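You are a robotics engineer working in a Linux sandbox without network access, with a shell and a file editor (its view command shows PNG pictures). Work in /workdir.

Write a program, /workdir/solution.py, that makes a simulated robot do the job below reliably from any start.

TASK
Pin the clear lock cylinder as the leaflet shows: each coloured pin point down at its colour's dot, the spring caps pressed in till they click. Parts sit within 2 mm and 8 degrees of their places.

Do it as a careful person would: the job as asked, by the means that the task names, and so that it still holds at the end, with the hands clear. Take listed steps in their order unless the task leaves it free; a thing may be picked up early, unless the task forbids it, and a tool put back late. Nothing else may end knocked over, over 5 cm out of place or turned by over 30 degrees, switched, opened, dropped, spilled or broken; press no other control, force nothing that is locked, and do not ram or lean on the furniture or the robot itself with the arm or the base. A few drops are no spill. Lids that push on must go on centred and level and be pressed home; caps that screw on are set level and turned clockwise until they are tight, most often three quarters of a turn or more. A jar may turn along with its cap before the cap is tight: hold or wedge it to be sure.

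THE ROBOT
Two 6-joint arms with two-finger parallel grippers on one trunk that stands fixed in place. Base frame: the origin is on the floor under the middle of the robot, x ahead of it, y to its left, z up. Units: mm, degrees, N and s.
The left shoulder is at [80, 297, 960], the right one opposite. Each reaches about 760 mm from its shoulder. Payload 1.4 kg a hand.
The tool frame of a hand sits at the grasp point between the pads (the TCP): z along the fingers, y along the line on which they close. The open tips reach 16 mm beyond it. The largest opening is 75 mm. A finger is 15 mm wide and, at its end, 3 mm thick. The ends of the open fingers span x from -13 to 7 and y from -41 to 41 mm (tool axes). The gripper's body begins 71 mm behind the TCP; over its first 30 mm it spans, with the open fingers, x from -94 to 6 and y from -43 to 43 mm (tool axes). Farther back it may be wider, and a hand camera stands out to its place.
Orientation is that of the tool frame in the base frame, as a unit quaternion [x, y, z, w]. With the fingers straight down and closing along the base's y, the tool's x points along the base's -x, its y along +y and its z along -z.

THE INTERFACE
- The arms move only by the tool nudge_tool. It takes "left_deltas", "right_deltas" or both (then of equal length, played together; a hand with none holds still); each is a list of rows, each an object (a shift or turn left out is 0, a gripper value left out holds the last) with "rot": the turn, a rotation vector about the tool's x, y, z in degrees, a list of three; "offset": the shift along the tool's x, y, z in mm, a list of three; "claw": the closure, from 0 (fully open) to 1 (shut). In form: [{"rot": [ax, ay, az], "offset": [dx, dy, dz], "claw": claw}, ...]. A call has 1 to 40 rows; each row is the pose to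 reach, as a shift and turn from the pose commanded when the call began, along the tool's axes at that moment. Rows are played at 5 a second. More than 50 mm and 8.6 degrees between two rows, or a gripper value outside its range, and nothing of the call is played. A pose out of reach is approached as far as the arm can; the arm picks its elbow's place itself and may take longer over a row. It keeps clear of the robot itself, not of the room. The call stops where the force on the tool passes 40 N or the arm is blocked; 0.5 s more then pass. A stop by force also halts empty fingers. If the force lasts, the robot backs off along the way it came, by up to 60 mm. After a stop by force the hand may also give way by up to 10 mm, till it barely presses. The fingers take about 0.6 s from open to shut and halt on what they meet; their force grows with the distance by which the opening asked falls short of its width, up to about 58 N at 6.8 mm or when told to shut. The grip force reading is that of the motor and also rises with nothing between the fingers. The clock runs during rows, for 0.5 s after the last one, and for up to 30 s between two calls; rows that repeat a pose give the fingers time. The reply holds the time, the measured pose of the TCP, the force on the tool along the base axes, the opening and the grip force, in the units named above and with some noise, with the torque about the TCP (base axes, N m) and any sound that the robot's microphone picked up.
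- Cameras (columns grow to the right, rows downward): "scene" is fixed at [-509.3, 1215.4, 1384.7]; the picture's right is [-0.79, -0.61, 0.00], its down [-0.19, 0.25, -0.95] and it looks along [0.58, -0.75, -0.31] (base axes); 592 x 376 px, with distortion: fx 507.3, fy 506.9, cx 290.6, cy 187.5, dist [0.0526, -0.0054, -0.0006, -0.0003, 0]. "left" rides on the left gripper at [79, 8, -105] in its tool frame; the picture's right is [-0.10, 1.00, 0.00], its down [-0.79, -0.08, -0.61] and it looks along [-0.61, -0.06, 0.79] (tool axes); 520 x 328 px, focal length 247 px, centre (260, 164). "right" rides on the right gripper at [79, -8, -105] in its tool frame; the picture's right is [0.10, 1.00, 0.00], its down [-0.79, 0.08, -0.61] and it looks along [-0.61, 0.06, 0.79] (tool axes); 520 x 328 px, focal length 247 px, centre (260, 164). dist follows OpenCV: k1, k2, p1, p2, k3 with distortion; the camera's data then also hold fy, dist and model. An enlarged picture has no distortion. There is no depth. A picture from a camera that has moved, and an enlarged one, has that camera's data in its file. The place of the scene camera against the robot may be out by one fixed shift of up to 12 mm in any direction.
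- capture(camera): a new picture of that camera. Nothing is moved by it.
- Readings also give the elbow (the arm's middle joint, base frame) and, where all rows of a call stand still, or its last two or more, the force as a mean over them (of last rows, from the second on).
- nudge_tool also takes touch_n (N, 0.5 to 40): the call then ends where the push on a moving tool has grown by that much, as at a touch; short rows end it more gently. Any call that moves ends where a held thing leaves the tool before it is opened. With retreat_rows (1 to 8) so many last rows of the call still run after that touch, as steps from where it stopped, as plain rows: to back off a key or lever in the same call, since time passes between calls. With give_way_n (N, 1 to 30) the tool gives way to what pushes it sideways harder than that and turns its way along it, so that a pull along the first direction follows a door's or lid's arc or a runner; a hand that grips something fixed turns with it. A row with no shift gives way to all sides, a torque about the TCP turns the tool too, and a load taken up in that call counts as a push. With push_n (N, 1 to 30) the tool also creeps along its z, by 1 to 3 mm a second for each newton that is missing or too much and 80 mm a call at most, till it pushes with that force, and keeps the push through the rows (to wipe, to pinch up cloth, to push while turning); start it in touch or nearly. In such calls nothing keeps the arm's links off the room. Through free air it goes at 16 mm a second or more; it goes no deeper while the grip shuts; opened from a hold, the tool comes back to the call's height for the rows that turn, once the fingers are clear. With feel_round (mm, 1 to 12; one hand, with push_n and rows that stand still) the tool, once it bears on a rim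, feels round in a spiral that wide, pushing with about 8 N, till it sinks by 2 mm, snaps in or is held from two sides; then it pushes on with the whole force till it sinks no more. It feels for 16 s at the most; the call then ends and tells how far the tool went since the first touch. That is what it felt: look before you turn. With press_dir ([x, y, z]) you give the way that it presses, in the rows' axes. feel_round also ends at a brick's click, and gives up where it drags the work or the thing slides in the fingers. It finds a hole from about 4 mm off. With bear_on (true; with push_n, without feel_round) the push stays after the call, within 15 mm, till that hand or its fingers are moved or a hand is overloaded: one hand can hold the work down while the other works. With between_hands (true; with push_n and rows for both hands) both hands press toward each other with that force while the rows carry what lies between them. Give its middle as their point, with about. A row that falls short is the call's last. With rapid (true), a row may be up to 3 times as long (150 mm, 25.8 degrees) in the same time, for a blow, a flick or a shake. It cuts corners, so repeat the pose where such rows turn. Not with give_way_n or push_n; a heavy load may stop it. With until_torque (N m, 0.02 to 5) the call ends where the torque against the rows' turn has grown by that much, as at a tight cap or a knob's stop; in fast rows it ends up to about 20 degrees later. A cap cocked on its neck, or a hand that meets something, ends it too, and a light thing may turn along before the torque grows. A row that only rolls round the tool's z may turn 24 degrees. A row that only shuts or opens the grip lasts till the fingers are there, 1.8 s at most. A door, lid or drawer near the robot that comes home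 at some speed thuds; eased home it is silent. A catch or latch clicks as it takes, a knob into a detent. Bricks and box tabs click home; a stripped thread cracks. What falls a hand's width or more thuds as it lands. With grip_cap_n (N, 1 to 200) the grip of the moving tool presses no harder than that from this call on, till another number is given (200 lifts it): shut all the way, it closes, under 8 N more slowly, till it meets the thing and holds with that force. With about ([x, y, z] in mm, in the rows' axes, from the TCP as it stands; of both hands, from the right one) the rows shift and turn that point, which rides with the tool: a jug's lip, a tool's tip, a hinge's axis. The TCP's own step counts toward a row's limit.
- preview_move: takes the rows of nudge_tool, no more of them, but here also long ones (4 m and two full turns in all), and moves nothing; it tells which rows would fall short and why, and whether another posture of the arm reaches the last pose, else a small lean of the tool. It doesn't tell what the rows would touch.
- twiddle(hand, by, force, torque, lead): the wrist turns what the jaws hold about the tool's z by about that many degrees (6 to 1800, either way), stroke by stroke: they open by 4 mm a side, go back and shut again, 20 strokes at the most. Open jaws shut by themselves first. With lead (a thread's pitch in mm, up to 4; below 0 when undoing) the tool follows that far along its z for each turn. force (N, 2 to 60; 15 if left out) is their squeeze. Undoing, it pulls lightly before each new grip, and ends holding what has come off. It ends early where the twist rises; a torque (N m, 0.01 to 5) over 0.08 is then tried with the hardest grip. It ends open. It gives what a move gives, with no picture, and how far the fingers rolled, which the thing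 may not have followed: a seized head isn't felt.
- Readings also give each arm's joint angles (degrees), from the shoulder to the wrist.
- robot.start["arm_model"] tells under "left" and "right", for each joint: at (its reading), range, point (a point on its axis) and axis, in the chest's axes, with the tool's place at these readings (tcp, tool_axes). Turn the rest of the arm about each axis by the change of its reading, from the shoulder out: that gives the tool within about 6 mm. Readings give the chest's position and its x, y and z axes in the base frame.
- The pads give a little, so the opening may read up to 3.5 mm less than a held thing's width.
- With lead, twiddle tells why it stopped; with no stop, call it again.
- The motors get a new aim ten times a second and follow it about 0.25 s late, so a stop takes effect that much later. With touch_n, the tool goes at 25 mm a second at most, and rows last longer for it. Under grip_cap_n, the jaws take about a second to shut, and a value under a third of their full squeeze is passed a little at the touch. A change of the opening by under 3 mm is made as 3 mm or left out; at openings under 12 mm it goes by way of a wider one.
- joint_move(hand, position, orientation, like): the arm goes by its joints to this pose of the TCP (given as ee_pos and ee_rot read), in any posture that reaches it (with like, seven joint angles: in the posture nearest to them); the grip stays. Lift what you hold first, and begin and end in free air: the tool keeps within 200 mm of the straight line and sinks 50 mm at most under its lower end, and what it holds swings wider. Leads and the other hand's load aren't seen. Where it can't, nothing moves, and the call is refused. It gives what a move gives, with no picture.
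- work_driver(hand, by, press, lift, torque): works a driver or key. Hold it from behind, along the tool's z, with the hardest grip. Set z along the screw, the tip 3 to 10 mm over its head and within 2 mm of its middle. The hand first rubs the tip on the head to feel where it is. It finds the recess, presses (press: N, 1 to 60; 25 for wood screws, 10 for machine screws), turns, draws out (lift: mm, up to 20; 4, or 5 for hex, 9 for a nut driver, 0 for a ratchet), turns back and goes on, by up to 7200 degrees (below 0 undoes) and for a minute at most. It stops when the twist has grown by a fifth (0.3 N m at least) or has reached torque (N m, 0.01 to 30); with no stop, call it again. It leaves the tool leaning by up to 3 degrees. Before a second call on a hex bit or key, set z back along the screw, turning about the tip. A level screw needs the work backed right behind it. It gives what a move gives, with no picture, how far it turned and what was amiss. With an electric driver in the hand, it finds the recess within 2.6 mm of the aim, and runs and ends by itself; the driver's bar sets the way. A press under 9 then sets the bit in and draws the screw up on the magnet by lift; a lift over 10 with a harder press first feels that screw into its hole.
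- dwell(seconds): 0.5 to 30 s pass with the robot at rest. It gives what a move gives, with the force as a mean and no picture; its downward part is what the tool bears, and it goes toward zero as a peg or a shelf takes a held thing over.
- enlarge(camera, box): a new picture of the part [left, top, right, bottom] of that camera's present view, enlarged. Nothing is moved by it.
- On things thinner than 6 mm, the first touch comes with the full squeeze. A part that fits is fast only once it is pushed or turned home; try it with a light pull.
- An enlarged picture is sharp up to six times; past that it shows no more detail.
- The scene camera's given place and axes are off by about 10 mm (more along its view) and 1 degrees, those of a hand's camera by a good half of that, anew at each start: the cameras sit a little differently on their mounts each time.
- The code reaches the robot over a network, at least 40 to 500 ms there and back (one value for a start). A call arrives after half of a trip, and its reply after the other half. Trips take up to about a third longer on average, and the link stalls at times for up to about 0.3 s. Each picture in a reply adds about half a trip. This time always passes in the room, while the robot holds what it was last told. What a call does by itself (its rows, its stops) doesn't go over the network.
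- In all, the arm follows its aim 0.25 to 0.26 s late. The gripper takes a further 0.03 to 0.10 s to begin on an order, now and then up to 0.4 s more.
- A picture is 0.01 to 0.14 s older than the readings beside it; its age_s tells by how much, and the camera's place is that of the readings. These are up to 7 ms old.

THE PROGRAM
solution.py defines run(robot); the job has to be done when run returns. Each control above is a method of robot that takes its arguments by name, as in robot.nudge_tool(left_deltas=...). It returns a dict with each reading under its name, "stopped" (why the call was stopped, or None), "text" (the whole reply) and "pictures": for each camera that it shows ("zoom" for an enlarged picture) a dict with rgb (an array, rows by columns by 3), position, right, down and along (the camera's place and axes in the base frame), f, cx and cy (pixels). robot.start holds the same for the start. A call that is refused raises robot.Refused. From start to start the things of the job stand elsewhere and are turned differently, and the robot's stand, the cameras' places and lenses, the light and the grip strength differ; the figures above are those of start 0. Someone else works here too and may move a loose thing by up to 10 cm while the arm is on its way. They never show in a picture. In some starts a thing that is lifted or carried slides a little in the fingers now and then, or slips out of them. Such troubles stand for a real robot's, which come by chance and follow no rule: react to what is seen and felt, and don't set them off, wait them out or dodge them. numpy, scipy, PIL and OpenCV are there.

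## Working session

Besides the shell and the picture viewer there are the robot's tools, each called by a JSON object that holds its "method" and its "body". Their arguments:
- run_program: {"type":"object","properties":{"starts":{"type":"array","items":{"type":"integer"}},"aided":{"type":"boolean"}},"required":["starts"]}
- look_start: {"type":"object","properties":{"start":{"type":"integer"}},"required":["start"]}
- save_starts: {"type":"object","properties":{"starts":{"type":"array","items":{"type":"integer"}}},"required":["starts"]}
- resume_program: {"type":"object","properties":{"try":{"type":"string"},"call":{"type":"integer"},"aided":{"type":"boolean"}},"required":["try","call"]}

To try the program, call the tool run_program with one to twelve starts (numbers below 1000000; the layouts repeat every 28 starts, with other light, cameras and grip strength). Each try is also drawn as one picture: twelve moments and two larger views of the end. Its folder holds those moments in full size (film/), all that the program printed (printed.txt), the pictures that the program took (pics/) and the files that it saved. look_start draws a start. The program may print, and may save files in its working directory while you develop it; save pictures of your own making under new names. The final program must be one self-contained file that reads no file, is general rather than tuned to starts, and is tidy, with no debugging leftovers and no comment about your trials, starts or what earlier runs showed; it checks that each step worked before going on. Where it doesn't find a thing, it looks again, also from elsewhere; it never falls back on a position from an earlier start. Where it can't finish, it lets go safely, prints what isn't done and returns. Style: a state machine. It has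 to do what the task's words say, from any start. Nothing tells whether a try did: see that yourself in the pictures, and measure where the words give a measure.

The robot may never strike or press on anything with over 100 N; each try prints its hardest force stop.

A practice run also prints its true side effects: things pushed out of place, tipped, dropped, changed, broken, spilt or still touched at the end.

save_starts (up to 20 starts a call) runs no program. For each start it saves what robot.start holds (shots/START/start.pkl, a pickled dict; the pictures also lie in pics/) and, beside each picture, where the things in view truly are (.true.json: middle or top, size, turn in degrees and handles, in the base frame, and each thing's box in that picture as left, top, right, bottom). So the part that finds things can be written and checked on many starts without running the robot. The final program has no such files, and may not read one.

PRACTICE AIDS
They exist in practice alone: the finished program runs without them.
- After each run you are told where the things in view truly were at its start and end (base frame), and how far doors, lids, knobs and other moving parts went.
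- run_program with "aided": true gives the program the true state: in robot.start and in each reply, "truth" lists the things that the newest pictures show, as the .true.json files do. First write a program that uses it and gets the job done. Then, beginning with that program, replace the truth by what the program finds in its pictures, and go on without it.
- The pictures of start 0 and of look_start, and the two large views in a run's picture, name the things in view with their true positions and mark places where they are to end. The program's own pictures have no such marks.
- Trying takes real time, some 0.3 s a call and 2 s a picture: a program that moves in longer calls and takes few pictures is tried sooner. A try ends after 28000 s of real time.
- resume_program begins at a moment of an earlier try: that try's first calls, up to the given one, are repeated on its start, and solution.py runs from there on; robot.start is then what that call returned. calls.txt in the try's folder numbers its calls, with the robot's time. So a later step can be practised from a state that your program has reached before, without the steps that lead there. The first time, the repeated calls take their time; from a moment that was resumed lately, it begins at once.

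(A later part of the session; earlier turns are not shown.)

```bash
cd /workdir; cat src/h_job.py
```

```text
# ---------------------------------------------------------------- the job

KIT = collections.Counter(core=1, key=1, driver=6, cap=6, **dict.fromkeys(PIN_LENGTH, 1))
BENCH_MIDDLE = np.array([-50, 100, 0])
LOOKOUTS = list(itertools.product(((22, 88, 76), (5, 100, 72), (30, 70, 70)), (0, -15, 15)))
MOST_SETBACKS = 12                                  # in a row, with no part fitted in between
MOST_TIME = 4000                                    # seconds, after which no new step is begun


class Job:
    """The state machine. Each state is a method that returns the next one."""

    def __init__(self, robot):
        self.robot = robot
        self.arms = [Arm(robot, 'left'), Arm(robot, 'right')]
        self.arms[0].other, self.arms[1].other = self.arms[::-1]
        self.rng = np.random.default_rng(1)
        self.loose = []                             # parts whose places are known, not yet fitted
        self.seated = {}                            # core and key, once they are in
        self.stacks = [[] for _ in CHAMBERS]        # what each chamber holds
        self.clicked = set()                        # chambers whose caps are home
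        self.dots = None                            # each chamber's colour
        self.last_seen = None                       # where a part went missing
        self.ghosts = []                            # parts that were not where they seemed to be
        self.pending = None                         # the state that a setback must not skip
        self.arm = self.part = self.plan = self.site = self.goal = self.gap = None
        self.layer = self.tries = self.setbacks = self.lookout = 0

    # ---- getting about

    def parts(self):
        return self.loose + [part.moved(Lock.frame) for part in sum(self.stacks, [*self.seated.values()])]

    def rods(self, but=None):
        return (rods_of(part for part in self.parts() if part is not but)
                + body_rods(*[arm.root[:3, 3] for arm in self.arms]))

    def go(self, arm, q, gap=None):
        """Takes an arm to other joint readings by a free way, the other arm resting at home."""
        if joint_room(q) < -2:
            raise Trouble(f'the {arm.name} hand cannot reach')
        if q is not arm.home:
            self.park(arm.other)
        self.arm = arm
        if gap is not None and gap < arm.gap - 3:
            arm.grip(gap)
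        rods = self.rods() + [(ball[:3], EZ, ball[3], ball[3] + 10) for ball in arm.other.balls()]
        balls = np.vstack([hand_balls(width) for width in {arm.gap, arm.gap if gap is None else gap}])
        if arm.held:
            balls = np.vstack([balls, carried(arm.held.frame, arm.held.balls())])

        def room(path):
            return clearance(np.array([np.vstack([carried(arm.tool(at), balls), link_balls(arm.root, at)])
                                       for at in path]), rods)

        if not arm.travel(*arm.route(q, room), gap=gap):
            raise Trouble(f'the {arm.name} arm was stopped on its way')

    def park(self, arm):
        if np.abs(arm.q - arm.home).max() > 5:
            self.go(arm, arm.home)

    def peer(self, point, sight, distance):
        """Brings the camera that suits best to look at a point along a direction."""
        def fault(eyes):
            return 100 * norm(unit(point - eyes) - unit(sight))

        places = [(arm, viewpoint(arm, point, distance, fault, self.rods())) for arm in self.arms]
        arm, q = min(places, key=lambda place: fault(apply(place[0].tool(place[1]), place[0].lens[:3, 3]))
                     + 20 * (place[0] is not self.arm))
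        self.go(arm, q)
        return arm

    def watch(self, arm, *sights):
        """Close-ups, each given as (point, span), with the hand's place corrected by them."""
        views = arm.at_rest(lambda: [arm.snap(), *itertools.starmap(arm.close_up, sights)])
        arm.locate(views, self.rods() + (arm.load().rods() if arm.held else []))
        return views[1:]

    # ---- finding the kit and the hands' true places

    def find_kit(self, arm):
        """Gives an arm a first idea of where it stands; each attempt looks from a new posture."""
        arm.unlearn()
        ahead = -25 * arm.side
        if arm.other.in_kit is not None:
            ahead = heading(apply(arm.other.shoulder @ inv(arm.other.root), (-90, 40, 0)) - arm.shoulder[:3, 3])
        for _ in LOOKOUTS:
            posture, sweep = LOOKOUTS[self.lookout % len(LOOKOUTS)]
            self.lookout += 1
            arm.travel(np.array([ahead + sweep * arm.side, *posture, 0, 0]))
            view = arm.snap()
            view.camera = shifted(arm.shoulder @ forward(arm.q) @ arm.mount, -BENCH_HEIGHT * EZ)
            camera = find_kit(view)
            if camera is not None:
                arm.in_kit = shifted(arm.shoulder, camera[:3, 3] - view.eye - BENCH_HEIGHT * EZ)
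                x, information, *_ = fit_camera([view], camera, np.diag([1, 1, 1, .2, .2, .2])**2)
                arm.learn(camera @ twist(x), information)
                return
        raise Trouble(f'the {arm.name} camera does not find the kit')

    def calibrate(self, arm):
        """Looks at the kit from ever more different postures, then at the fingers."""
        rng, lock, matched = np.random.default_rng(self.setbacks), Lock.frame, []
        for _ in range(20000):
            target = rng.uniform((-120, 100 * arm.side, MAT_Z), (0, 160 + 100 * arm.side, MAT_Z))
            axes = attitude(rng.uniform(-100, 100), rng.uniform(-25, 25), rng.normal() * 12)
            sight, lens = axes @ (-.45, 0, .89), axes @ arm.mount[:3, 3]
            distance = (rng.uniform(180, 215) + lens[2] - MAT_Z) / sight[2]
            q = arm.solve(pose(axes, target + sight * distance - lens))
            near = np.abs(q - arm.q).max() < 25 + 20 * sum(matched)
            if near and joint_room(q) > 2 and q[2] < 135 and abs(q[4]) < 40:
                arm.travel(q)
                matched.append(arm.locate([arm.at_rest(arm.snap)]) > .6 - .02 * self.setbacks)
                if len(matched) > min(sum(matched) + 1, 12):
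                    break
                if sum(matched) >= 7:
                    arm.learn_fingers()
                    if arm.knows_fingers:
                        return
        Lock.frame = lock
        raise Trouble(f'the {arm.name} hand cannot be calibrated')

    def wake(self):
        for arm in self.arms:
            arm.anchor()
        for arm in self.arms:
            arm.travel(arm.home, gap=0)
        for arm in self.arms:
            if not arm.knows_fingers:
                self.find_kit(arm)
                self.calibrate(arm)
                self.lookout = 0
                arm.travel(arm.home, gap=0)
        return self.survey

    # ---- finding the parts

    def overlook(self, count, middle, spread):
        """Views down on the bench, most of them round a place."""
        spots = bench_spots(30)
        weights = 1 / (1 + (norm(spots[:, :2] - middle[:2]) / spread)**4)
        views = []
        for arm, q in vantages(self.arms, spots, weights, count, self.rng):
            self.go(arm, q, gap=0)
            views.append(arm.at_rest(arm.panorama))
            arm.locate(views[-1:], self.rods())
        return views

    def missing(self):
        return KIT - collections.Counter(part.kind for part in self.parts())

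    def forget(self, part):
        """Has a part looked for anew, doubting what was taken for it."""
        self.loose.remove(part)
        self.ghosts.append(part)

    def survey(self):
        """Looks for the missing parts: where one was last seen, all over the bench, then at its end."""
        end = BENCH_MIDDLE + (-500 if 'core' in self.missing() else 280) * EY
        rounds, views = [(11, BENCH_MIDDLE, 400, .2), (4, end, 150, .2)], []
        if self.last_seen is not None and len(self.ghosts) < 2:
            rounds[:0] = [(3, self.last_seen, 80, .37), (3, self.last_seen, 160, .35)]
        self.last_seen = None
        for count, middle, spread, least in rounds:
            if not self.missing():
                break
            views += self.overlook(count, middle, spread)
            if Leaflet.frame is None:
                Leaflet.frame = find_leaflet(views)
            candidates = [(score - .08 * sum(overlap(part, ghost) for ghost in self.ghosts), part)
                          for score, part in Search(views).candidates(self.missing(), middle, 1.7 * spread)]
            self.loose += [refit(part, views, 1)[0]
                           for part in select(candidates, self.missing(), self.parts(), least)]
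        return self.rescue if self.dots else self.read_dots

    def read_dots(self):
        """Reads the dots from fairly wide views, as a close one of the dark plinth washes them out."""
        middle = Lock.to_kit([DOT_X, np.mean(CHAMBERS), DOT_Z])
        for sight, span in (((1, 0, -.8), 200), ((1, .6, -1.5), 260), ((1, -.6, -.5), 120)):
            order, margin = dot_colours(self.watch(self.peer(middle, sight, 230), (middle, span)))
            if margin > .25 - .015 * self.setbacks:
                self.dots = order
                return self.rescue
        raise Trouble('the dots cannot be read')

    # ---- taking a part

    def kind_for(self, chamber):
        return (self.dots[chamber], 'driver', 'cap')[self.layer]

    def due(self):
        """The kinds and sites of which one is to be done next, by the leaflet's order."""
        for kind in ('core', 'key'):
            if kind not in self.seated:
                return [(kind, bore_site(kind))]
        self.layer = min(*map(len, self.stacks), 2)
        return [(self.kind_for(k), hole_site(k))
                for k, stack in enumerate(self.stacks) if len(stack) == self.layer]

    def rescue(self):
        """Plans to stand a cap in the rack that leans on the board's edge and could roll off the bench."""
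        holes = [hole for hole in range(len(CHAMBERS), len(CHAMBERS + RACK))
                 if all(norm(part.middle - mouth_of(hole)) > 15 for part in self.loose)]
        for part in self.loose if self.setbacks < 4 and not self.seated else []:
            if part.kind == 'cap' and .2 < abs(part.axis[2]) < .98:
                source = site_of(part)
                plans = [best_plan(self.arms, 'cap', source, hole_site(hole), self.rods(part), EASY + 8)
                         for hole in holes]
                if any(plans):
                    self.part, self.plan = part, min(filter(None, plans), key=lambda plan: plan.cost)
                    return self.approach
        return self.choose

    def choose(self):
        """Settles on a part and a plan for it: straight to its site, or by way of a better place."""
        due, options = self.due(), []
        self.pending, self.tries = None, 0
        if not due or self.setbacks >= MOST_SETBACKS:
            return self.finish
        for part in sorted(self.loose, key=lambda part: (part.axis[2] > .9) == (part.kind == 'cap')):
            sites = sorted((site for kind, site in due if kind == part.kind),
                           key=lambda site: abs(site.frames[0, 1, 3] - part.middle[1]))
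            source = site_of(part)
            for site in sites[:1] + sites[1:][-1:]:
                plan = best_plan(self.arms, part.kind, source, site, self.rods(part), HOPELESS)
                options.append((plan.cost if plan else HOPELESS, plan, part, source, site))
                if options[-1][0] < EASY:
                    self.part, self.plan = part, plan
                    return self.approach
        for cost, plan, part, source, site in sorted(options, key=lambda option: option[0]):
            if cost > EASY + 8:
                plan = relay_plan(self.arms, part.kind, source, site, self.rods(part),
                                  cost - 2 if plan else 2 * cost, self.rng) or plan
            if plan:
                self.part, self.plan = part, plan
                return self.approach
        for part in {option[2] for option in options}:
            self.forget(part)
        if 'key' in self.seated:
            self.pending = self.inspect
        raise Trouble(f'no {due[0][0]} is found within reach')

    def approach(self):
        """Brings the open fingers over the part and makes sure of how it lies."""
        arm, part, pick = self.plan.arm, self.part, self.plan.pick
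        self.go(arm, arm.solve(backed(pick.tool, site_of(part).approach[2])), pick.gap)
        found = confirm(part, self.watch(arm, *sights_of(part)), self.rods(part))
        if found is None:
            self.forget(part)
            self.last_seen = part.middle
            raise Trouble(f'the {part.kind} is not where it was seen')
        change = found.frame @ inv(part.frame)
        if part.small:
            change = pose(swing(part.axis, found.axis), found.middle) @ pose(at=-part.middle)
        much = norm(found.middle - part.middle) > 4 or norm(turn_of(change)) > 10
        part.frame, self.goal = found.frame, change @ pick.tool
        if much:
            raise Trouble(f'the {part.kind} lies otherwise than was thought')
        return self.grasp

    def grasp(self):
        arm, part, grip = self.arm, self.part, self.plan.grip
        around = opened(self.goal, (self.plan.pick.gap - grip.width) * part.small)
        above = backed(around, .8 * site_of(part).approach[2])
        if norm(arm.miss(above, 9 * EZ)[:2]) > 2.5:
            arm.glide(above, 6)
            arm.trim(above, 9 * EZ, (2, 2, 4), 3, 2)
        if not arm.glide(around, 6) or arm.miss(around, 9 * EZ)[2] < -5:
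            raise Trouble(f'the fingers cannot get down to the {part.kind}')
        arm.trim(around, 9 * EZ, (1, 1, 1), 2)
        if around[2, 3] > self.goal[2, 3] + .7:
            arm.glide(self.goal)
        held = Part(part.kind, inv(arm.tool()) @ self.goal @ inv(grip.frame))
        arm.grip(0)
        if not max(grip.width - 7, 2) < arm.gap < grip.width + 2:
            arm.grip(self.plan.pick.gap)
            raise Trouble(f'the fingers missed the {part.kind}')
        self.loose.remove(part)
        arm.held, self.site = squared(held), self.plan.site
        width = arm.gap
        arm.glide(shifted(self.goal, site_of(part).approach), 6)
        if part.small and arm.gap < width - 2:
            arm.glide(shifted(self.goal, 2 * EZ), 6)
            self.gap, self.last_seen = self.plan.pick.gap, part.middle
            self.let_go(above)
            raise Trouble(f'the {part.kind} slid in the fingers and was put back')
        return self.carry

    def gauge(self):
        """Finds how the held part sits in the fingers, and by how much that has changed."""
        arm, before = self.arm, self.arm.held
        if self.site.name == 'hole':
            self.watch(arm, (mouth_of(self.site.hole), 70))
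        else:
            self.watch(arm)
        views = [arm.close_up(*sight) for sight in sights_of(arm.load())]
        found = fit_in_hand(before, arm.tool(), views)
        if found is None and self.site.name != 'mat':
            raise Trouble(f'the {before.kind} is not seen in the fingers')
        arm.held = found or before
        return angle(arm.held.axis, before.axis) + norm(arm.held.middle - before.middle)

    def carry(self):
        """Takes the held part to where its way into the site begins."""
        arm, site = self.arm, self.site
        for _ in range(3):
            stand = site.release(arm, self.plan.grip._replace(frame=inv(arm.held.frame)), self.rods())
            self.goal, self.gap = stand.tool @ arm.held.frame, stand.gap
            self.go(arm, arm.solve(shifted(stand.tool, site.approach)))
            if self.gauge() < 8:
                break
        return dict(bore=self.slide_in, hole=self.drop_in, mat=self.lay_down)[site.name]

    # ---- letting it go where it belongs

    def let_go(self, clear):
        """Opens the fingers and takes the hand to a pose clear of the part."""
        self.arm.held = None
        self.arm.grip(self.gap)
        self.arm.glide(clear, 6)

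    def fitted(self, check):
        """Notes that a part has gone in, and which state is to make sure of it."""
        self.pending, self.ghosts, self.setbacks = check, [], 0
        for arm in self.arms:
            arm.shunned, arm.sounds = [], ''

    def lay_down(self):
        arm = self.arm
        tool = self.goal @ inv(arm.held.frame)
        arm.glide(shifted(tool, 3 * EZ), 6)
        arm.trim(shifted(tool, 2 * EZ), arm.held.middle, (3, 3, 1.5), 1.5, 3)
        arm.glide(shifted(tool, -.5 * EZ), 1)
        place = min(self.site.frames, key=lambda frame: np.abs(frame - self.goal).sum())
        self.loose.insert(0, Part(arm.held.kind, place))
        self.let_go(backed(arm.tool(), self.site.approach[2]))
        return self.choose

    def slide_in(self):
        """Feels the core into the housing, or the key into the core, and slides it along."""
        arm, kind = self.arm, self.arm.held.kind
        way, last = TRAVEL[kind], (inv(seat_of(kind)) @ self.goal)[2, 3]
        inward = Lock.frame[:3, 1]

        def short():
            return apply(inv(seat_of(kind)), arm.load().tip)[2]

        def tool(back):
            return seat_of(kind, back) @ inv(arm.held.frame)

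        def feel(rest, push, sideways):
            toward = unit(arm.miss(tool(short()), nose)[:3])
            arm.lean(rest, nose, sweeping(push * inward, sideways * toward))

        for _ in range(5):
            nose = apply(arm.held.frame, NOSE[kind])
            if short() > way + 20:
                arm.glide(tool(way + 12), 5)
            arm.trim(tool(way + 4), nose, (.7, 1.5, .8), .8, 4)
            arm.glide(tool(way - 2), 3)
            rest = arm.aim
            for sideways in (1.2, 1.6, 2, 2.4):
                if short() > way - 4:
                    feel(rest, 1.2, sideways)
            stalls, step = 3 * (short() > way - 3), 8
            for _ in range(60):
                before = short()
                if stalls >= 3 or before <= last + 4:
                    break
                arm.glide(tool(max(before - step, last)), 5, push=arm.give(arm.q, nose, 1.5 * inward))
                if short() > before - 3:
                    feel(arm.aim, 1 + stalls, 2)
                stalls, step = (stalls + 1, 8) if short() > before - 3 else (0, min(step + 6, 20))
            if short() < max(last + 8, 35):
                break
            arm.glide(tool(way + 12), 5)
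            self.gauge()
        else:
            raise Trouble(f'the {kind} does not go in')
        arm.glide(arm.tool(), 5)
        self.seated[kind] = arm.load().moved(inv(Lock.frame))
        self.fitted(self.check_seat)
        self.let_go(arm.tool() @ pose(at=-55 * EZ))
        return self.push_home

    def push_home(self):
        """Pushes with the shut fingers on the end of the core, or of the key once that is in."""
        kind, part = list(self.seated.items())[-1]
        inward, short = Lock.frame[:3, 1], max(SEATED[kind][1] - part.tip[1], 0)
        arm, tool, pad = best_touch([self.arm, self.arm.other], apply(seat_of(kind), BUTT[kind]),
                                    -(short + 18) * inward, rods_of(self.loose))
        self.go(arm, arm.solve(shifted(tool, -(short + 18) * inward)), gap=0)
        arm.glide(shifted(tool, -2 * inward), 4, push=arm.give(arm.q, pad, inward))
        arm.lean(arm.aim, pad, (1 + .2 * min(self.tries, 3)) * np.r_[0:6, 5, 5, 3, 0][:, None] * inward)
        arm.glide(shifted(arm.tool(), -15 * inward), 5)
        self.seated = {kind: Part(kind, pose(ALONG_BORE, SEATED[kind])) for kind in self.seated}
        self.tries += 1
        return self.check_seat

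    def check_seat(self):
        """Looks how far core and key are in."""
        def fit(guess, shift):
            return guess.fit(views, np.diag([.3, .5, 2 * shift, .1, .1, 3])**2)

        kind, last = list(self.seated.items())[-1]
        front = Lock.to_kit([LOCK_X, LOCK_FRONT - 20 + last.tip[1] - SEATED[kind][1], BORE_Z])
        views = self.watch(self.peer(front, (1, .8, -1), 190), (front, 100))
        for part in self.seated.values():
            short = SEATED[part.kind][1] - part.tip[1]
            guesses = [Part(part.kind, seat_of(part.kind, short + more)) for more in (0, *range(-8, 72, 8))]
            found, share = best_fit(guesses[0], fit, guesses[1:], .6)
            if share > .35:
                part.frame = inv(Lock.frame) @ found.frame
        if share <= .35:
            self.last_seen, self.pending = Lock.to_kit(self.seated.pop(kind).middle), None
            raise Trouble(f'the {kind} is not seen in the lock')
        if all(abs(part.tip[1] - SEATED[part.kind][1]) < .9 + .3 * self.tries for part in self.seated.values()):
            return self.choose
        if self.tries > 3:
            self.pending = self.push_home
            raise Trouble(f'the {kind} does not go home')
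        return self.push_home

    def drop_in(self):
        """Feels a pin or cap into the mouth of its hole, and lets it go there."""
        arm, hole = self.arm, self.site.hole
        out = unit((mouth_of(hole) - arm.root[:3, 3]) * (1, 1, 0))

        def height():
            return (arm.load().tip - mouth_of(hole))[2]

        def astray():
            return norm((arm.load().tip - mouth_of(hole))[:2]) > 7

        def tool(above):
            return pose(self.goal[:3, :3], mouth_of(hole) + above * EZ + offset * out) @ inv(arm.held.frame)

        for offset in (-1, -2.5, .5, -1, -4, 2):
            arm.glide(tool(4), 4)
            arm.trim(tool(3), arm.held.tip, (.8, .8, 2), 1.5, 3)
            arm.glide(tool(-3), 2)
            for k in range(2):
                if height() > -5 and not astray():
                    share = np.linspace(0, 1, 13)[:, None]
                    round_about = (5 * np.cos(2 * np.pi * share) * out
                                   + 2.5 * np.sin(2 * np.pi * share) * np.cross(EZ, out))
                    arm.lean(arm.solve(tool(-1)), arm.held.tip, (k + .3 + share) / 3.3 * round_about - 3.5 * EZ)
            if height() < -3.6 and not astray():
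                arm.glide(tool(-sink_of(inv(arm.held.frame))), 3)
                if height() < -4:
                    break
            arm.glide(shifted(arm.tool(), (3 - min(height(), 0)) * EZ), 4)
            arm.glide(tool(10), 4)
            if self.gauge() > 8:
                self.setbacks += 1
                return self.carry if self.setbacks < MOST_SETBACKS else self.recover
        else:
            raise Trouble(f'the {arm.held.kind} does not go into its hole')
        if hole >= len(CHAMBERS):
            self.loose.append(Part('cap', pose(at=mouth_of(hole) - CAP_SHANK * EZ)))
            self.let_go(backed(arm.tool(), 25))
            return self.rescue
        self.stacks[hole].append(in_chamber(arm.held.kind, hole))
        self.fitted(self.inspect)
        self.let_go(backed(arm.tool(), 25))
        if self.unpressed():
            return self.press
        return self.inspect if len(set(map(len, self.stacks))) == 1 else self.choose

    def unpressed(self):
        return [k for k, stack in enumerate(self.stacks) if len(stack) == 3 and k not in self.clicked]

    def press(self):
        """Presses a cap with the shut fingertips, ever harder, till it clicks."""
        chamber = self.unpressed()[0]
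        cap = self.stacks[chamber][-1]
        top = Lock.to_kit(cap.tip + (cap.length + 1) * EZ)
        arm, tool, pad = best_touch([self.arm, self.arm.other], top, -EZ, rods_of(self.loose))
        self.go(arm, arm.solve(shifted(tool, 15 * EZ)), gap=0)
        self.watch(arm, (top, 60))
        arm.glide(shifted(tool, 4 * EZ), 4)
        arm.trim(shifted(tool, 3 * EZ), pad, (1, 1, 2), 2)
        arm.glide(shifted(tool, -EZ), 2)
        for force in range(8, 33, 4):
            centring = np.clip(.7 * arm.miss(tool, pad)[:3] * (1, 1, 0), -3, 3)
            growing = np.arange(force - 3 if force > 8 else 1, force + 1)[:, None]
            pressed = arm.lean(arm.solve(tool), pad, centring - growing * EZ)
            if not pressed or 'snap' in arm.sounds or norm(arm.miss(tool, pad)[:3] * (1, 1, .8)) > 6:
                break
        arm.lean(arm.q, pad, -np.linspace(force * pressed, 0, 6)[:, None] * EZ)
        arm.glide(shifted(tool, 20 * EZ))
        self.tries += 1
        if 'snap' not in arm.sounds:
            raise Trouble('a cap did not click')
        self.clicked.add(chamber)
        self.fitted(self.inspect)
        return self.inspect if len(set(map(len, self.stacks))) == 1 else self.choose

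    def inspect(self):
        """Looks through the housing's side which chambers hold their part of the layer in work."""
        parts = [in_chamber(self.kind_for(k), k) for k in range(len(CHAMBERS))]
        middle, seen = Lock.to_kit(LOCK_MIDDLE + (95, 105, 125)[self.layer] * EZ), set(self.clicked)
        for sight in ((1, 0, -.6), (1, .4, -.5), (1, -.4, -.7)):
            views = self.watch(self.peer(middle, sight, 220), (middle + 27 * EY, 70), (middle - 27 * EY, 70))
            seen |= {k for k, part in enumerate(parts) if seen_in_lock(part, views)}
            if seen >= {k for k, stack in enumerate(self.stacks) if len(stack) > self.layer}:
                break
        for k, stack in enumerate(self.stacks):
            stack[self.layer:] = [parts[k]] * (k in seen)
        return self.press if self.unpressed() and self.tries < 3 else self.survey

    # ---- when something goes wrong, and the end

    def recover(self):
        """Gets the hand clear, and what it holds laid down, and goes on from what is known."""
        arm, tired = self.arm, self.setbacks >= MOST_SETBACKS
        if arm is None:
            return self.finish if tired else self.wake
        arm.shunned.append(arm.tool())
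        if arm.held:
            if self.setbacks > MOST_SETBACKS + 3:
                return self.abandon
            if arm.held.kind != 'key' or tired:
                self.site = refuge(arm.held.kind, self.rods(), self.rng)
            return self.carry
        if arm.lost:
            part, arm.lost = arm.lost, None
            self.last_seen = part.middle
            if self.seated and self.site.name == 'hole' and norm(part.tip - mouth_of(self.site.hole)) < 30:
                self.pending = self.inspect
            if self.site.name == 'bore' and norm(part.tip - seat_of(part.kind)[:3, 3]) < TRAVEL[part.kind] - 10:
                self.seated[part.kind], self.pending = part.moved(inv(Lock.frame)), self.check_seat
        arm.travel(*arm.risen(arm.q, 40))
        return self.finish if tired else self.pending or self.survey

    def abandon(self):
        """Lowers a part that cannot be carried on till it meets something, and leaves it there."""
        arm, tool, rods = self.arm, self.arm.tool(), self.rods()
        self.gap = min(arm.gap + 10, FULL_GAP)
        balls = np.vstack([hand_balls(self.gap), carried(arm.held.frame, arm.held.balls())])
        while clearance(carried(tool, balls), rods) > 1 and joint_room(arm.solve(shifted(tool, -EZ))) > 0:
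            tool = shifted(tool, -EZ)
        arm.glide(tool, 4)
        self.let_go(backed(tool, 30))
        return self.finish

    def finish(self):
        for arm in self.arms:
            if self.arm is None:
                arm.travel(arm.home)
            else:
                self.park(arm)

    def report(self):
        left = [f'the {kind} is not in' for kind in ('core', 'key') if kind not in self.seated]
        for k, stack in enumerate(self.stacks):
            if k not in self.clicked:
                lacks = ('its key pin', 'its driver pin', 'its spring cap', 'the click of its cap')[len(stack)]
                left.append(f'chamber {k + 1} lacks {lacks}')
        print('Not done: ' + '; '.join(left) if left else 'The cylinder is pinned.')

    def run(self, state):
        while state:
            if self.arms[0].reply['time'] > MOST_TIME:
                self.setbacks = max(self.setbacks, MOST_SETBACKS)
            try:
                state = state()
            except (Trouble, self.robot.Refused) as trouble:
                print('Setback:', trouble)
                self.setbacks += 1
                state = self.recover if self.setbacks < MOST_SETBACKS + 8 else None
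        self.report()
```

```bash
cd /workdir; cat src/c_room.py src/e_parts.py
```

```text
# ---------------------------------------------------------------- the hand and the room round it

FULL_GAP = 75
FINGER_FACE = 6.3
FINGER_Z = np.array([-60, -50, -40, -13.7, 15.5])
FINGER_THICK = np.array([25, 23, 18.95, 8, 2.55])
FINGER_BACK = np.array([-94, -70, -52, -26, -3.])
FINGER_TIP = FINGER_Z[-1]


def hand_hulls(gap, margin):
    """Convex pieces of the hand, in tool axes."""
    hulls = [np.array(list(itertools.product((-94, 10), (-50, 50), (-58, -100))), float)]
    for side in (-1, 1):
        slices = [[(x, side * y, z + margin * (z == FINGER_TIP))
                   for x in (back - margin, FINGER_FACE + margin)
                   for y in (gap / 2 - margin, gap / 2 + thick + margin)]
                  for z, thick, back in zip(FINGER_Z, FINGER_THICK, FINGER_BACK)]
        hulls += [np.array(a + b) for a, b in zip(slices, slices[1:])]
    return hulls


def finger_edges(gap):
    """The fingers' outline as their own camera sees it."""
    edges = Edges()
    for side in (-1, 1):
        def at(z, share=1.):
            return FINGER_FACE, side * (gap / 2 + share * np.interp(z, FINGER_Z, FINGER_THICK)), z
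        edges.line(at(-40), at(-16), 14, [EX])
        edges.line(at(-12), at(13), 20, [EX])
        edges.line(at(14.5, .2), at(14.5, .7), 6, [EX])
    return edges.rows[:, :3]


@functools.cache
def hand_balls(gap):
    """Balls (x, y, z, radius) that fill the fingers, the gripper's body and the camera."""
    balls = []
    for z in (14.5, 11, 7, 2, -4, -11, -18, -26, -36, -48):
        radius = max(1.5, np.interp(z, FINGER_Z, FINGER_THICK) / 2)
        front, back = FINGER_FACE - radius, np.interp(z, FINGER_Z, FINGER_BACK) + radius
        for x in np.linspace(front, back, 2 + int((front - back) / (3 + radius))):
            balls += [(x, side * (gap / 2 + radius), z, radius) for side in (-1, 1)]
    balls += [(x, y, -70, 14) for x in (-2, -29, -56, -83) for y in (-44, -15, 15, 44)]
    balls += [(-44, 0, z, 42) for z in (-105, -140, -175)]
    balls += [(x, 0, -118, 14) for x in (10, 35, 60)] + [(87, y, -115, 20) for y in (-6, 6)]
    return np.array(balls)


def link_balls(root, q):
    """Balls that fill an arm's links, from the elbow to the wrist."""
    elbow, fore, _, wrist = (root @ link_frames(q))[2:, :3, 3]
    points = np.vstack([np.linspace(elbow, fore, 6), (fore + wrist) / 2])
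    return np.c_[points, np.full(len(points), 48)]


def body_rods(left, right):
    """The robot's beam and the arms' pedestals on it, given the shoulders' places."""
    across = unit(left - right)
    front = (left + right) / 2 + 55 * np.cross(across, EZ)
    return ([(front - down * EZ, across, 455, 35) for down in (125, 160)]
            + [(shoulder - 60 * EZ, EZ, 100, 58) for shoulder in (left, right)])


def carried(frames, balls):
    """Balls given in a frame, or in each of a stack of frames, as the kit sees them."""
    points = balls[:, :3] @ np.swapaxes(frames[..., :3, :3], -1, -2) + frames[..., None, :3, 3]
    return np.concatenate([points, np.broadcast_to(balls[:, 3:], points[..., :1].shape)], -1)


FIXTURES = [*HOLDER_BLOCKS, RACK_BLOCK, *POSTS, *[block(CRADLE_X, y, 30, 5, 17) for y in (-242, -145)],
            (BOARD[0], BOARD[2], 0, BOARD[1], BOARD[3], MAT_Z)]
HOUSING = [PLINTH, TOWER, block(LOCK_X, 40, 34, 64, 74), block(LOCK_X, 40, 26, 64, 86)]


class Leaflet:
    """It stands somewhere behind the board; till it is found, all the room there counts as taken."""

    FACE, HALF_WIDTH, MARGIN = unit([-.9, 0, .43]), 210, 18
    frame = None

    @classmethod
    def distance(cls, points):
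        room = (points - (BOARD[1] + 12) * EX) @ cls.FACE
        if cls.frame is None:
            return room
        local = apply(inv(cls.frame), points)
        return np.maximum(room, np.maximum(local @ cls.FACE, np.abs(local[:, 1]) - cls.HALF_WIDTH) - cls.MARGIN)


def clearance(balls, rods=(), boxes=FIXTURES, far=30):
    """The least distance of each set of balls from bench, leaflet, lock, boxes and rods.

    A rod is (middle, axis, half length, radius). Distances beyond far are not told apart.
    """
    def around(local, bounds):
        """For each of the bounds that some balls come near: its index, theirs, and their middles."""
        local = np.ascontiguousarray(local.T)
        low, high = (local - radii).min(1) - far, (local + radii).max(1) + far
        for k in np.nonzero(((bounds[:, 0] < high) & (bounds[:, 1] > low)).all(1))[0]:
            near = np.nonzero(local[2] - radii - far < bounds[k, 1, 2])[0]
            yield k, near, local.take(near, 1)

    points, radii = balls[..., :3].reshape(-1, 3), balls[..., 3].ravel()
    room = np.minimum(points[:, 2], Leaflet.distance(points))
    for local, group in ((Lock.from_kit(points), HOUSING), (points, boxes)):
        corners = np.reshape(group, (-1, 2, 3))
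        for k, near, some in around(local, corners):
            beyond = some - np.clip(some, *corners[k, :, :, None])
            room[near] = np.minimum(room[near], np.sqrt((beyond**2).sum(0)))
    if len(rods):
        middles, axes, halves, widths = map(np.array, zip(*rods))
        extents = halves[:, None] * np.abs(axes) + widths[:, None]
        for k, near, some in around(points, np.stack([middles - extents, middles + extents], 1)):
            way = some - middles[k, :, None]
            along = np.abs(axes[k] @ way)
            across = np.sqrt(np.maximum((way**2).sum(0) - along**2, 0))
            beyond = np.maximum(along - halves[k], 0)**2 + np.maximum(across - widths[k], 0)**2
            room[near] = np.minimum(room[near], np.sqrt(beyond))
    return np.minimum((room - radii).reshape(balls.shape[:-1]).min(-1), far)
# ---------------------------------------------------------------- the loose parts
# A part's frame lies at the end that goes in first; z runs to its other end. For core and key,
# y is the side that must be up.

PROFILES = {colour: [(0, 2.5), (4, 6), (length - .8, 6), (length, 5.2)]
            for colour, length in PIN_LENGTH.items()}
PROFILES.update(driver=[(0, 4.5), (1.5, 6), (18.5, 6), (20, 4.5)],
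                cap=[(0, 5.1), (20, 5.1), (20.9, 6), (26, 6), (26, 8), (36, 8), (37, 7)],
                core=[(0, 22), (2.5, 24.7), (128, 24.7), (128, 28), (146, 28)])
CAP_SHANK = 26
COIL_R, COIL_PITCH, COILS, WIRE_R = 4.7, 3.23, 6, .55
STOWED = dict(key=(KEY_X, -82, 44.8), core=(CRADLE_X, -131, 40.2))
SEATED = dict(key=(LOCK_X, 98.4, 58.8), core=(LOCK_X, 104.2, 58.8))
TRAVEL = dict(core=128, key=140)            # from the first touch to the seat
NOSE = dict(core=(0, 0, 0), key=(0, -10, 0))
BUTT = dict(core=(0, 17, 146), key=(0, -4.7, 199.5))
SHEAR_Z, CAP_HOME_Z = 83, 104.1
KEYWAY = (3.6, -18.3, 8.3)                  # half width, floor and roof
KEY_HALF, KEY_SHOULDER, KEY_LENGTH = 3, 140, 199.5
BOW, BOW_R = np.array([0, -4.7, 172.5]), 27
KEY_LINES = [((-17.4, 6), (-17.4, 140)), ((6.8, 122), (6.8, 140)), ((12.3, 140), (12.3, 151)),
             ((-21.7, 140), (12.3, 140)), ((-17.4, 6), (-13, 0)), ((-13, 0), (-7.4, 0)),
             ((-7.4, 0), (-1.4, 6))]
ALONG_BORE = turn([90, 0, 0])


def round_edges(profile, eye):
    """The rims and flanks of a turned part that an eye sees."""
    edges = Edges()
    corners = np.array([(profile[0][0], 0), *profile, (profile[-1][0], 0)], float)
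    normals = unit(np.diff(corners, axis=0))[:, ::-1] * (-1, 1)
    facing = np.arctan2(eye[1], eye[0])

    def outward(a):
        return np.stack([np.cos(facing + a), np.sin(facing + a), 0 * a], -1)

    for k, (z, radius) in enumerate(corners[1:-1]):
        out = outward(np.linspace(0, 2 * np.pi, int(14 + 1.5 * radius), endpoint=False))
        edges.add(z * EZ + radius * out, np.cross(EZ, out),
                  [up * EZ + side * out for up, side in normals[k:k + 2]])
    for (z, radius), (end, next_radius) in zip(profile, profile[1:]):
        if radius == next_radius and norm(eye[:2]) > radius:
            for out in outward(np.arccos(radius / norm(eye[:2])) * np.array([-1, 1])):
                edges.line(z * EZ + radius * out, end * EZ + radius * out,
                           int(min(end - z, 20 + (end - z) / 2) / 1.5), [eye])
    return unhidden(edges.facing(eye), profile, eye)


def unhidden(rows, profile, eye):
    """Those edges that a turned body doesn't hide from the eye."""
    heights, radii = np.transpose(profile)
    ahead = rows[:, :1] + unit(eye - rows[:, :1]) * radii.max() * np.linspace(.1, 5, 30)[:, None]
    return rows[~(norm(ahead[..., :2]) < np.interp(ahead[..., 2], heights, radii, 0, 0) - .15).any(1)]


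def cap_edges(eye):
    """The brass plug, and the near side of its spring, which is wound left-handed."""
    edges, plug = Edges(), PROFILES['cap'][1:]
    turns = np.linspace(0, COILS, 14 * COILS)[:, None]
    out = np.cos(2 * np.pi * turns) * EX - np.sin(2 * np.pi * turns) * EY
    wire = COIL_R * out + (WIRE_R + COIL_PITCH * turns) * EZ
    along = COIL_PITCH * EZ - 2 * np.pi * COIL_R * np.cross(EZ, out)
    near = out @ unit(eye * (1, 1, 0)) > -.3
    for side in (-WIRE_R, WIRE_R):
        edges.add((wire + side * unit(np.cross(along, eye - wire)))[near], along[near], [eye])
    return np.vstack([round_edges(plug, eye), unhidden(edges.facing(eye), plug, eye)])


def core_edges(eye):
    edges, (half, floor, roof) = Edges(), KEYWAY
    slot = [(-half, floor, 146), (half, floor, 146), (half, roof, 146), (-half, roof, 146)]
    for a, b, count in zip(slot, slot[1:] + slot, (5, 20, 5, 20)):
        edges.line(a, b, count, [EZ])
    for side in (-1, 1):
        edges.line((1.5 * side, 28, 132), (1.5 * side, 28, 144), 12, [EY])
    return np.vstack([round_edges(PROFILES['core'], eye), edges.facing(eye)])


def key_edges(eye):
    """The key's outline, but for its cuts, which differ from lock to lock."""
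    edges, side = Edges(), np.sign(eye[0]) * EX
    for a, b in KEY_LINES:
        count = 4 + int(norm(np.subtract(a, b)) / 4)
        edges.line(KEY_HALF * side + (0, *a), KEY_HALF * side + (0, *b), count, [side])
    edges.circle(KEY_HALF * side + BOW + 13 * EZ, 7, side, 20)
    a = np.radians(np.arange(-135, 136, 6))[:, None]
    out = np.cos(a) * EZ + np.sin(a) * EY
    for face in (side, -side):
        edges.add(KEY_HALF * face + BOW + BOW_R * out, np.cross(EX, out), [face, out])
    for (a, b), out in zip(KEY_LINES[1:3] + KEY_LINES[5:], (EY, EY, -EZ, EY - EZ)):
        edges.line((0, *a) - KEY_HALF * side, (0, *b) - KEY_HALF * side, 6, [out])
    return edges.facing(eye)


class Part:
    """A part and its pose: in the kit's frame while loose, the tool's while held, then the lock's."""

    def __init__(self, kind, frame):
        self.kind, self.frame = kind, frame
        self.small = kind not in ('core', 'key')
        self.length = KEY_LENGTH if kind == 'key' else PROFILES[kind][-1][0]

    @classmethod
    def at(cls, kind, middle, axis):
        part = cls(kind, pose(turn([0, 0, heading(axis) + 90]) @ turn([angle(axis, EZ), 0, 0]), middle))
        part.frame = shifted(part.frame, -part.length / 2 * part.axis)
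        return part

    @property
    def axis(self):
        return self.frame[:3, 2]

    @property
    def tip(self):
        return self.frame[:3, 3]

    @property
    def middle(self):
        return self.tip + self.length / 2 * self.axis

    def moved(self, frame):
        return Part(self.kind, frame @ self.frame)

    def reversed(self):
        return Part.at(self.kind, self.middle, -self.axis)

    def edges(self, eye):
        special = dict(core=core_edges, key=key_edges, cap=cap_edges).get(self.kind)
        return special(eye) if special else round_edges(PROFILES[self.kind], eye)

    def rods(self):
        if self.kind == 'key':
            return ([(apply(self.frame, BOW), self.frame[:3, 0], KEY_HALF, BOW_R)]
                    + [(apply(self.frame, (0, y, 75)), self.axis, 75, 4) for y in (-13, -5, 3)])
        profile = PROFILES[self.kind]
        return [(self.tip + (z + end) / 2 * self.axis, self.axis, (end - z) / 2, max(radius, other))
                for (z, radius), (end, other) in zip(profile, profile[1:]) if end > z]

    def balls(self):
        """Balls that roughly fill the part, in its own frame."""
        if self.kind == 'key':
            return np.array([(0, y, z, 4) for y in (-13, 3) for z in range(4, 200, 12)]
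                            + [(0, -28, BOW[2], 4)])
        profile = np.array(PROFILES[self.kind])
        return np.array([(0, 0, z, np.interp(z, *profile.T))
                         for z in np.linspace(profile[1, 1], self.length - profile[-2, 1], 5)])

    def fit(self, views, spread, about=None, hidden=screened):
        """The part moved to match the views, and the share of its edges that were found.

        spread is the covariance of its shift and turn in its own axes, about a point of it.
        """
        pivot = pose(at=self.length / 2 * EZ if about is None else about)
        if self.small:
            spread = block_diag(spread[:5, :5], 25**2)

        def stepped(x):
            return self.frame @ pivot @ twist([*x[:5], 0] if self.small else x) @ inv(pivot)

        def spun(spin):
            def tried(x):
                return stepped(x) @ pose(turn(self.small * (spin + x[5]) * EZ))

            def outline(eye, x, view):
                rows = self.edges(eye)
                return rows[~hidden(apply(tried(x), rows[:, 0]), view.eye)]

            x, _, share = fit_edges(views, outline, lambda x, view: inv(view.camera) @ tried(x), spread, slack=.9)
            return Part(self.kind, stepped(x)), share

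        return max(map(spun, range(0, 360, 72 if self.kind == 'cap' else 360)), key=lambda fit: fit[1])


def rods_of(parts):
    return [rod for part in parts for rod in part.rods()]


def in_chamber(kind, k):
    """A pin or cap as it sits in a chamber once the key is in."""
    z = SHEAR_Z - PIN_LENGTH.get(kind, 0) if kind != 'cap' else CAP_HOME_Z
    return Part(kind, pose(at=(LOCK_X, CHAMBERS[k], z)))


def squared(held):
    """A part, given in the tool's frame, as the shutting pads centre it and turn it square."""
    if not held.small:
        return held
    pinched = held.tip + np.clip((9 * EZ - held.tip) @ held.axis, 0, held.length) * held.axis
    axis = unit(held.axis * (1, 0, 1))
    if abs(held.axis[1]) > .9:
        pinched, axis = held.middle, np.sign(held.axis[1]) * EY
    return Part(held.kind, pose(swing(held.axis, axis), pinched * (1, 0, 1)) @ shifted(held.frame, -pinched))
```

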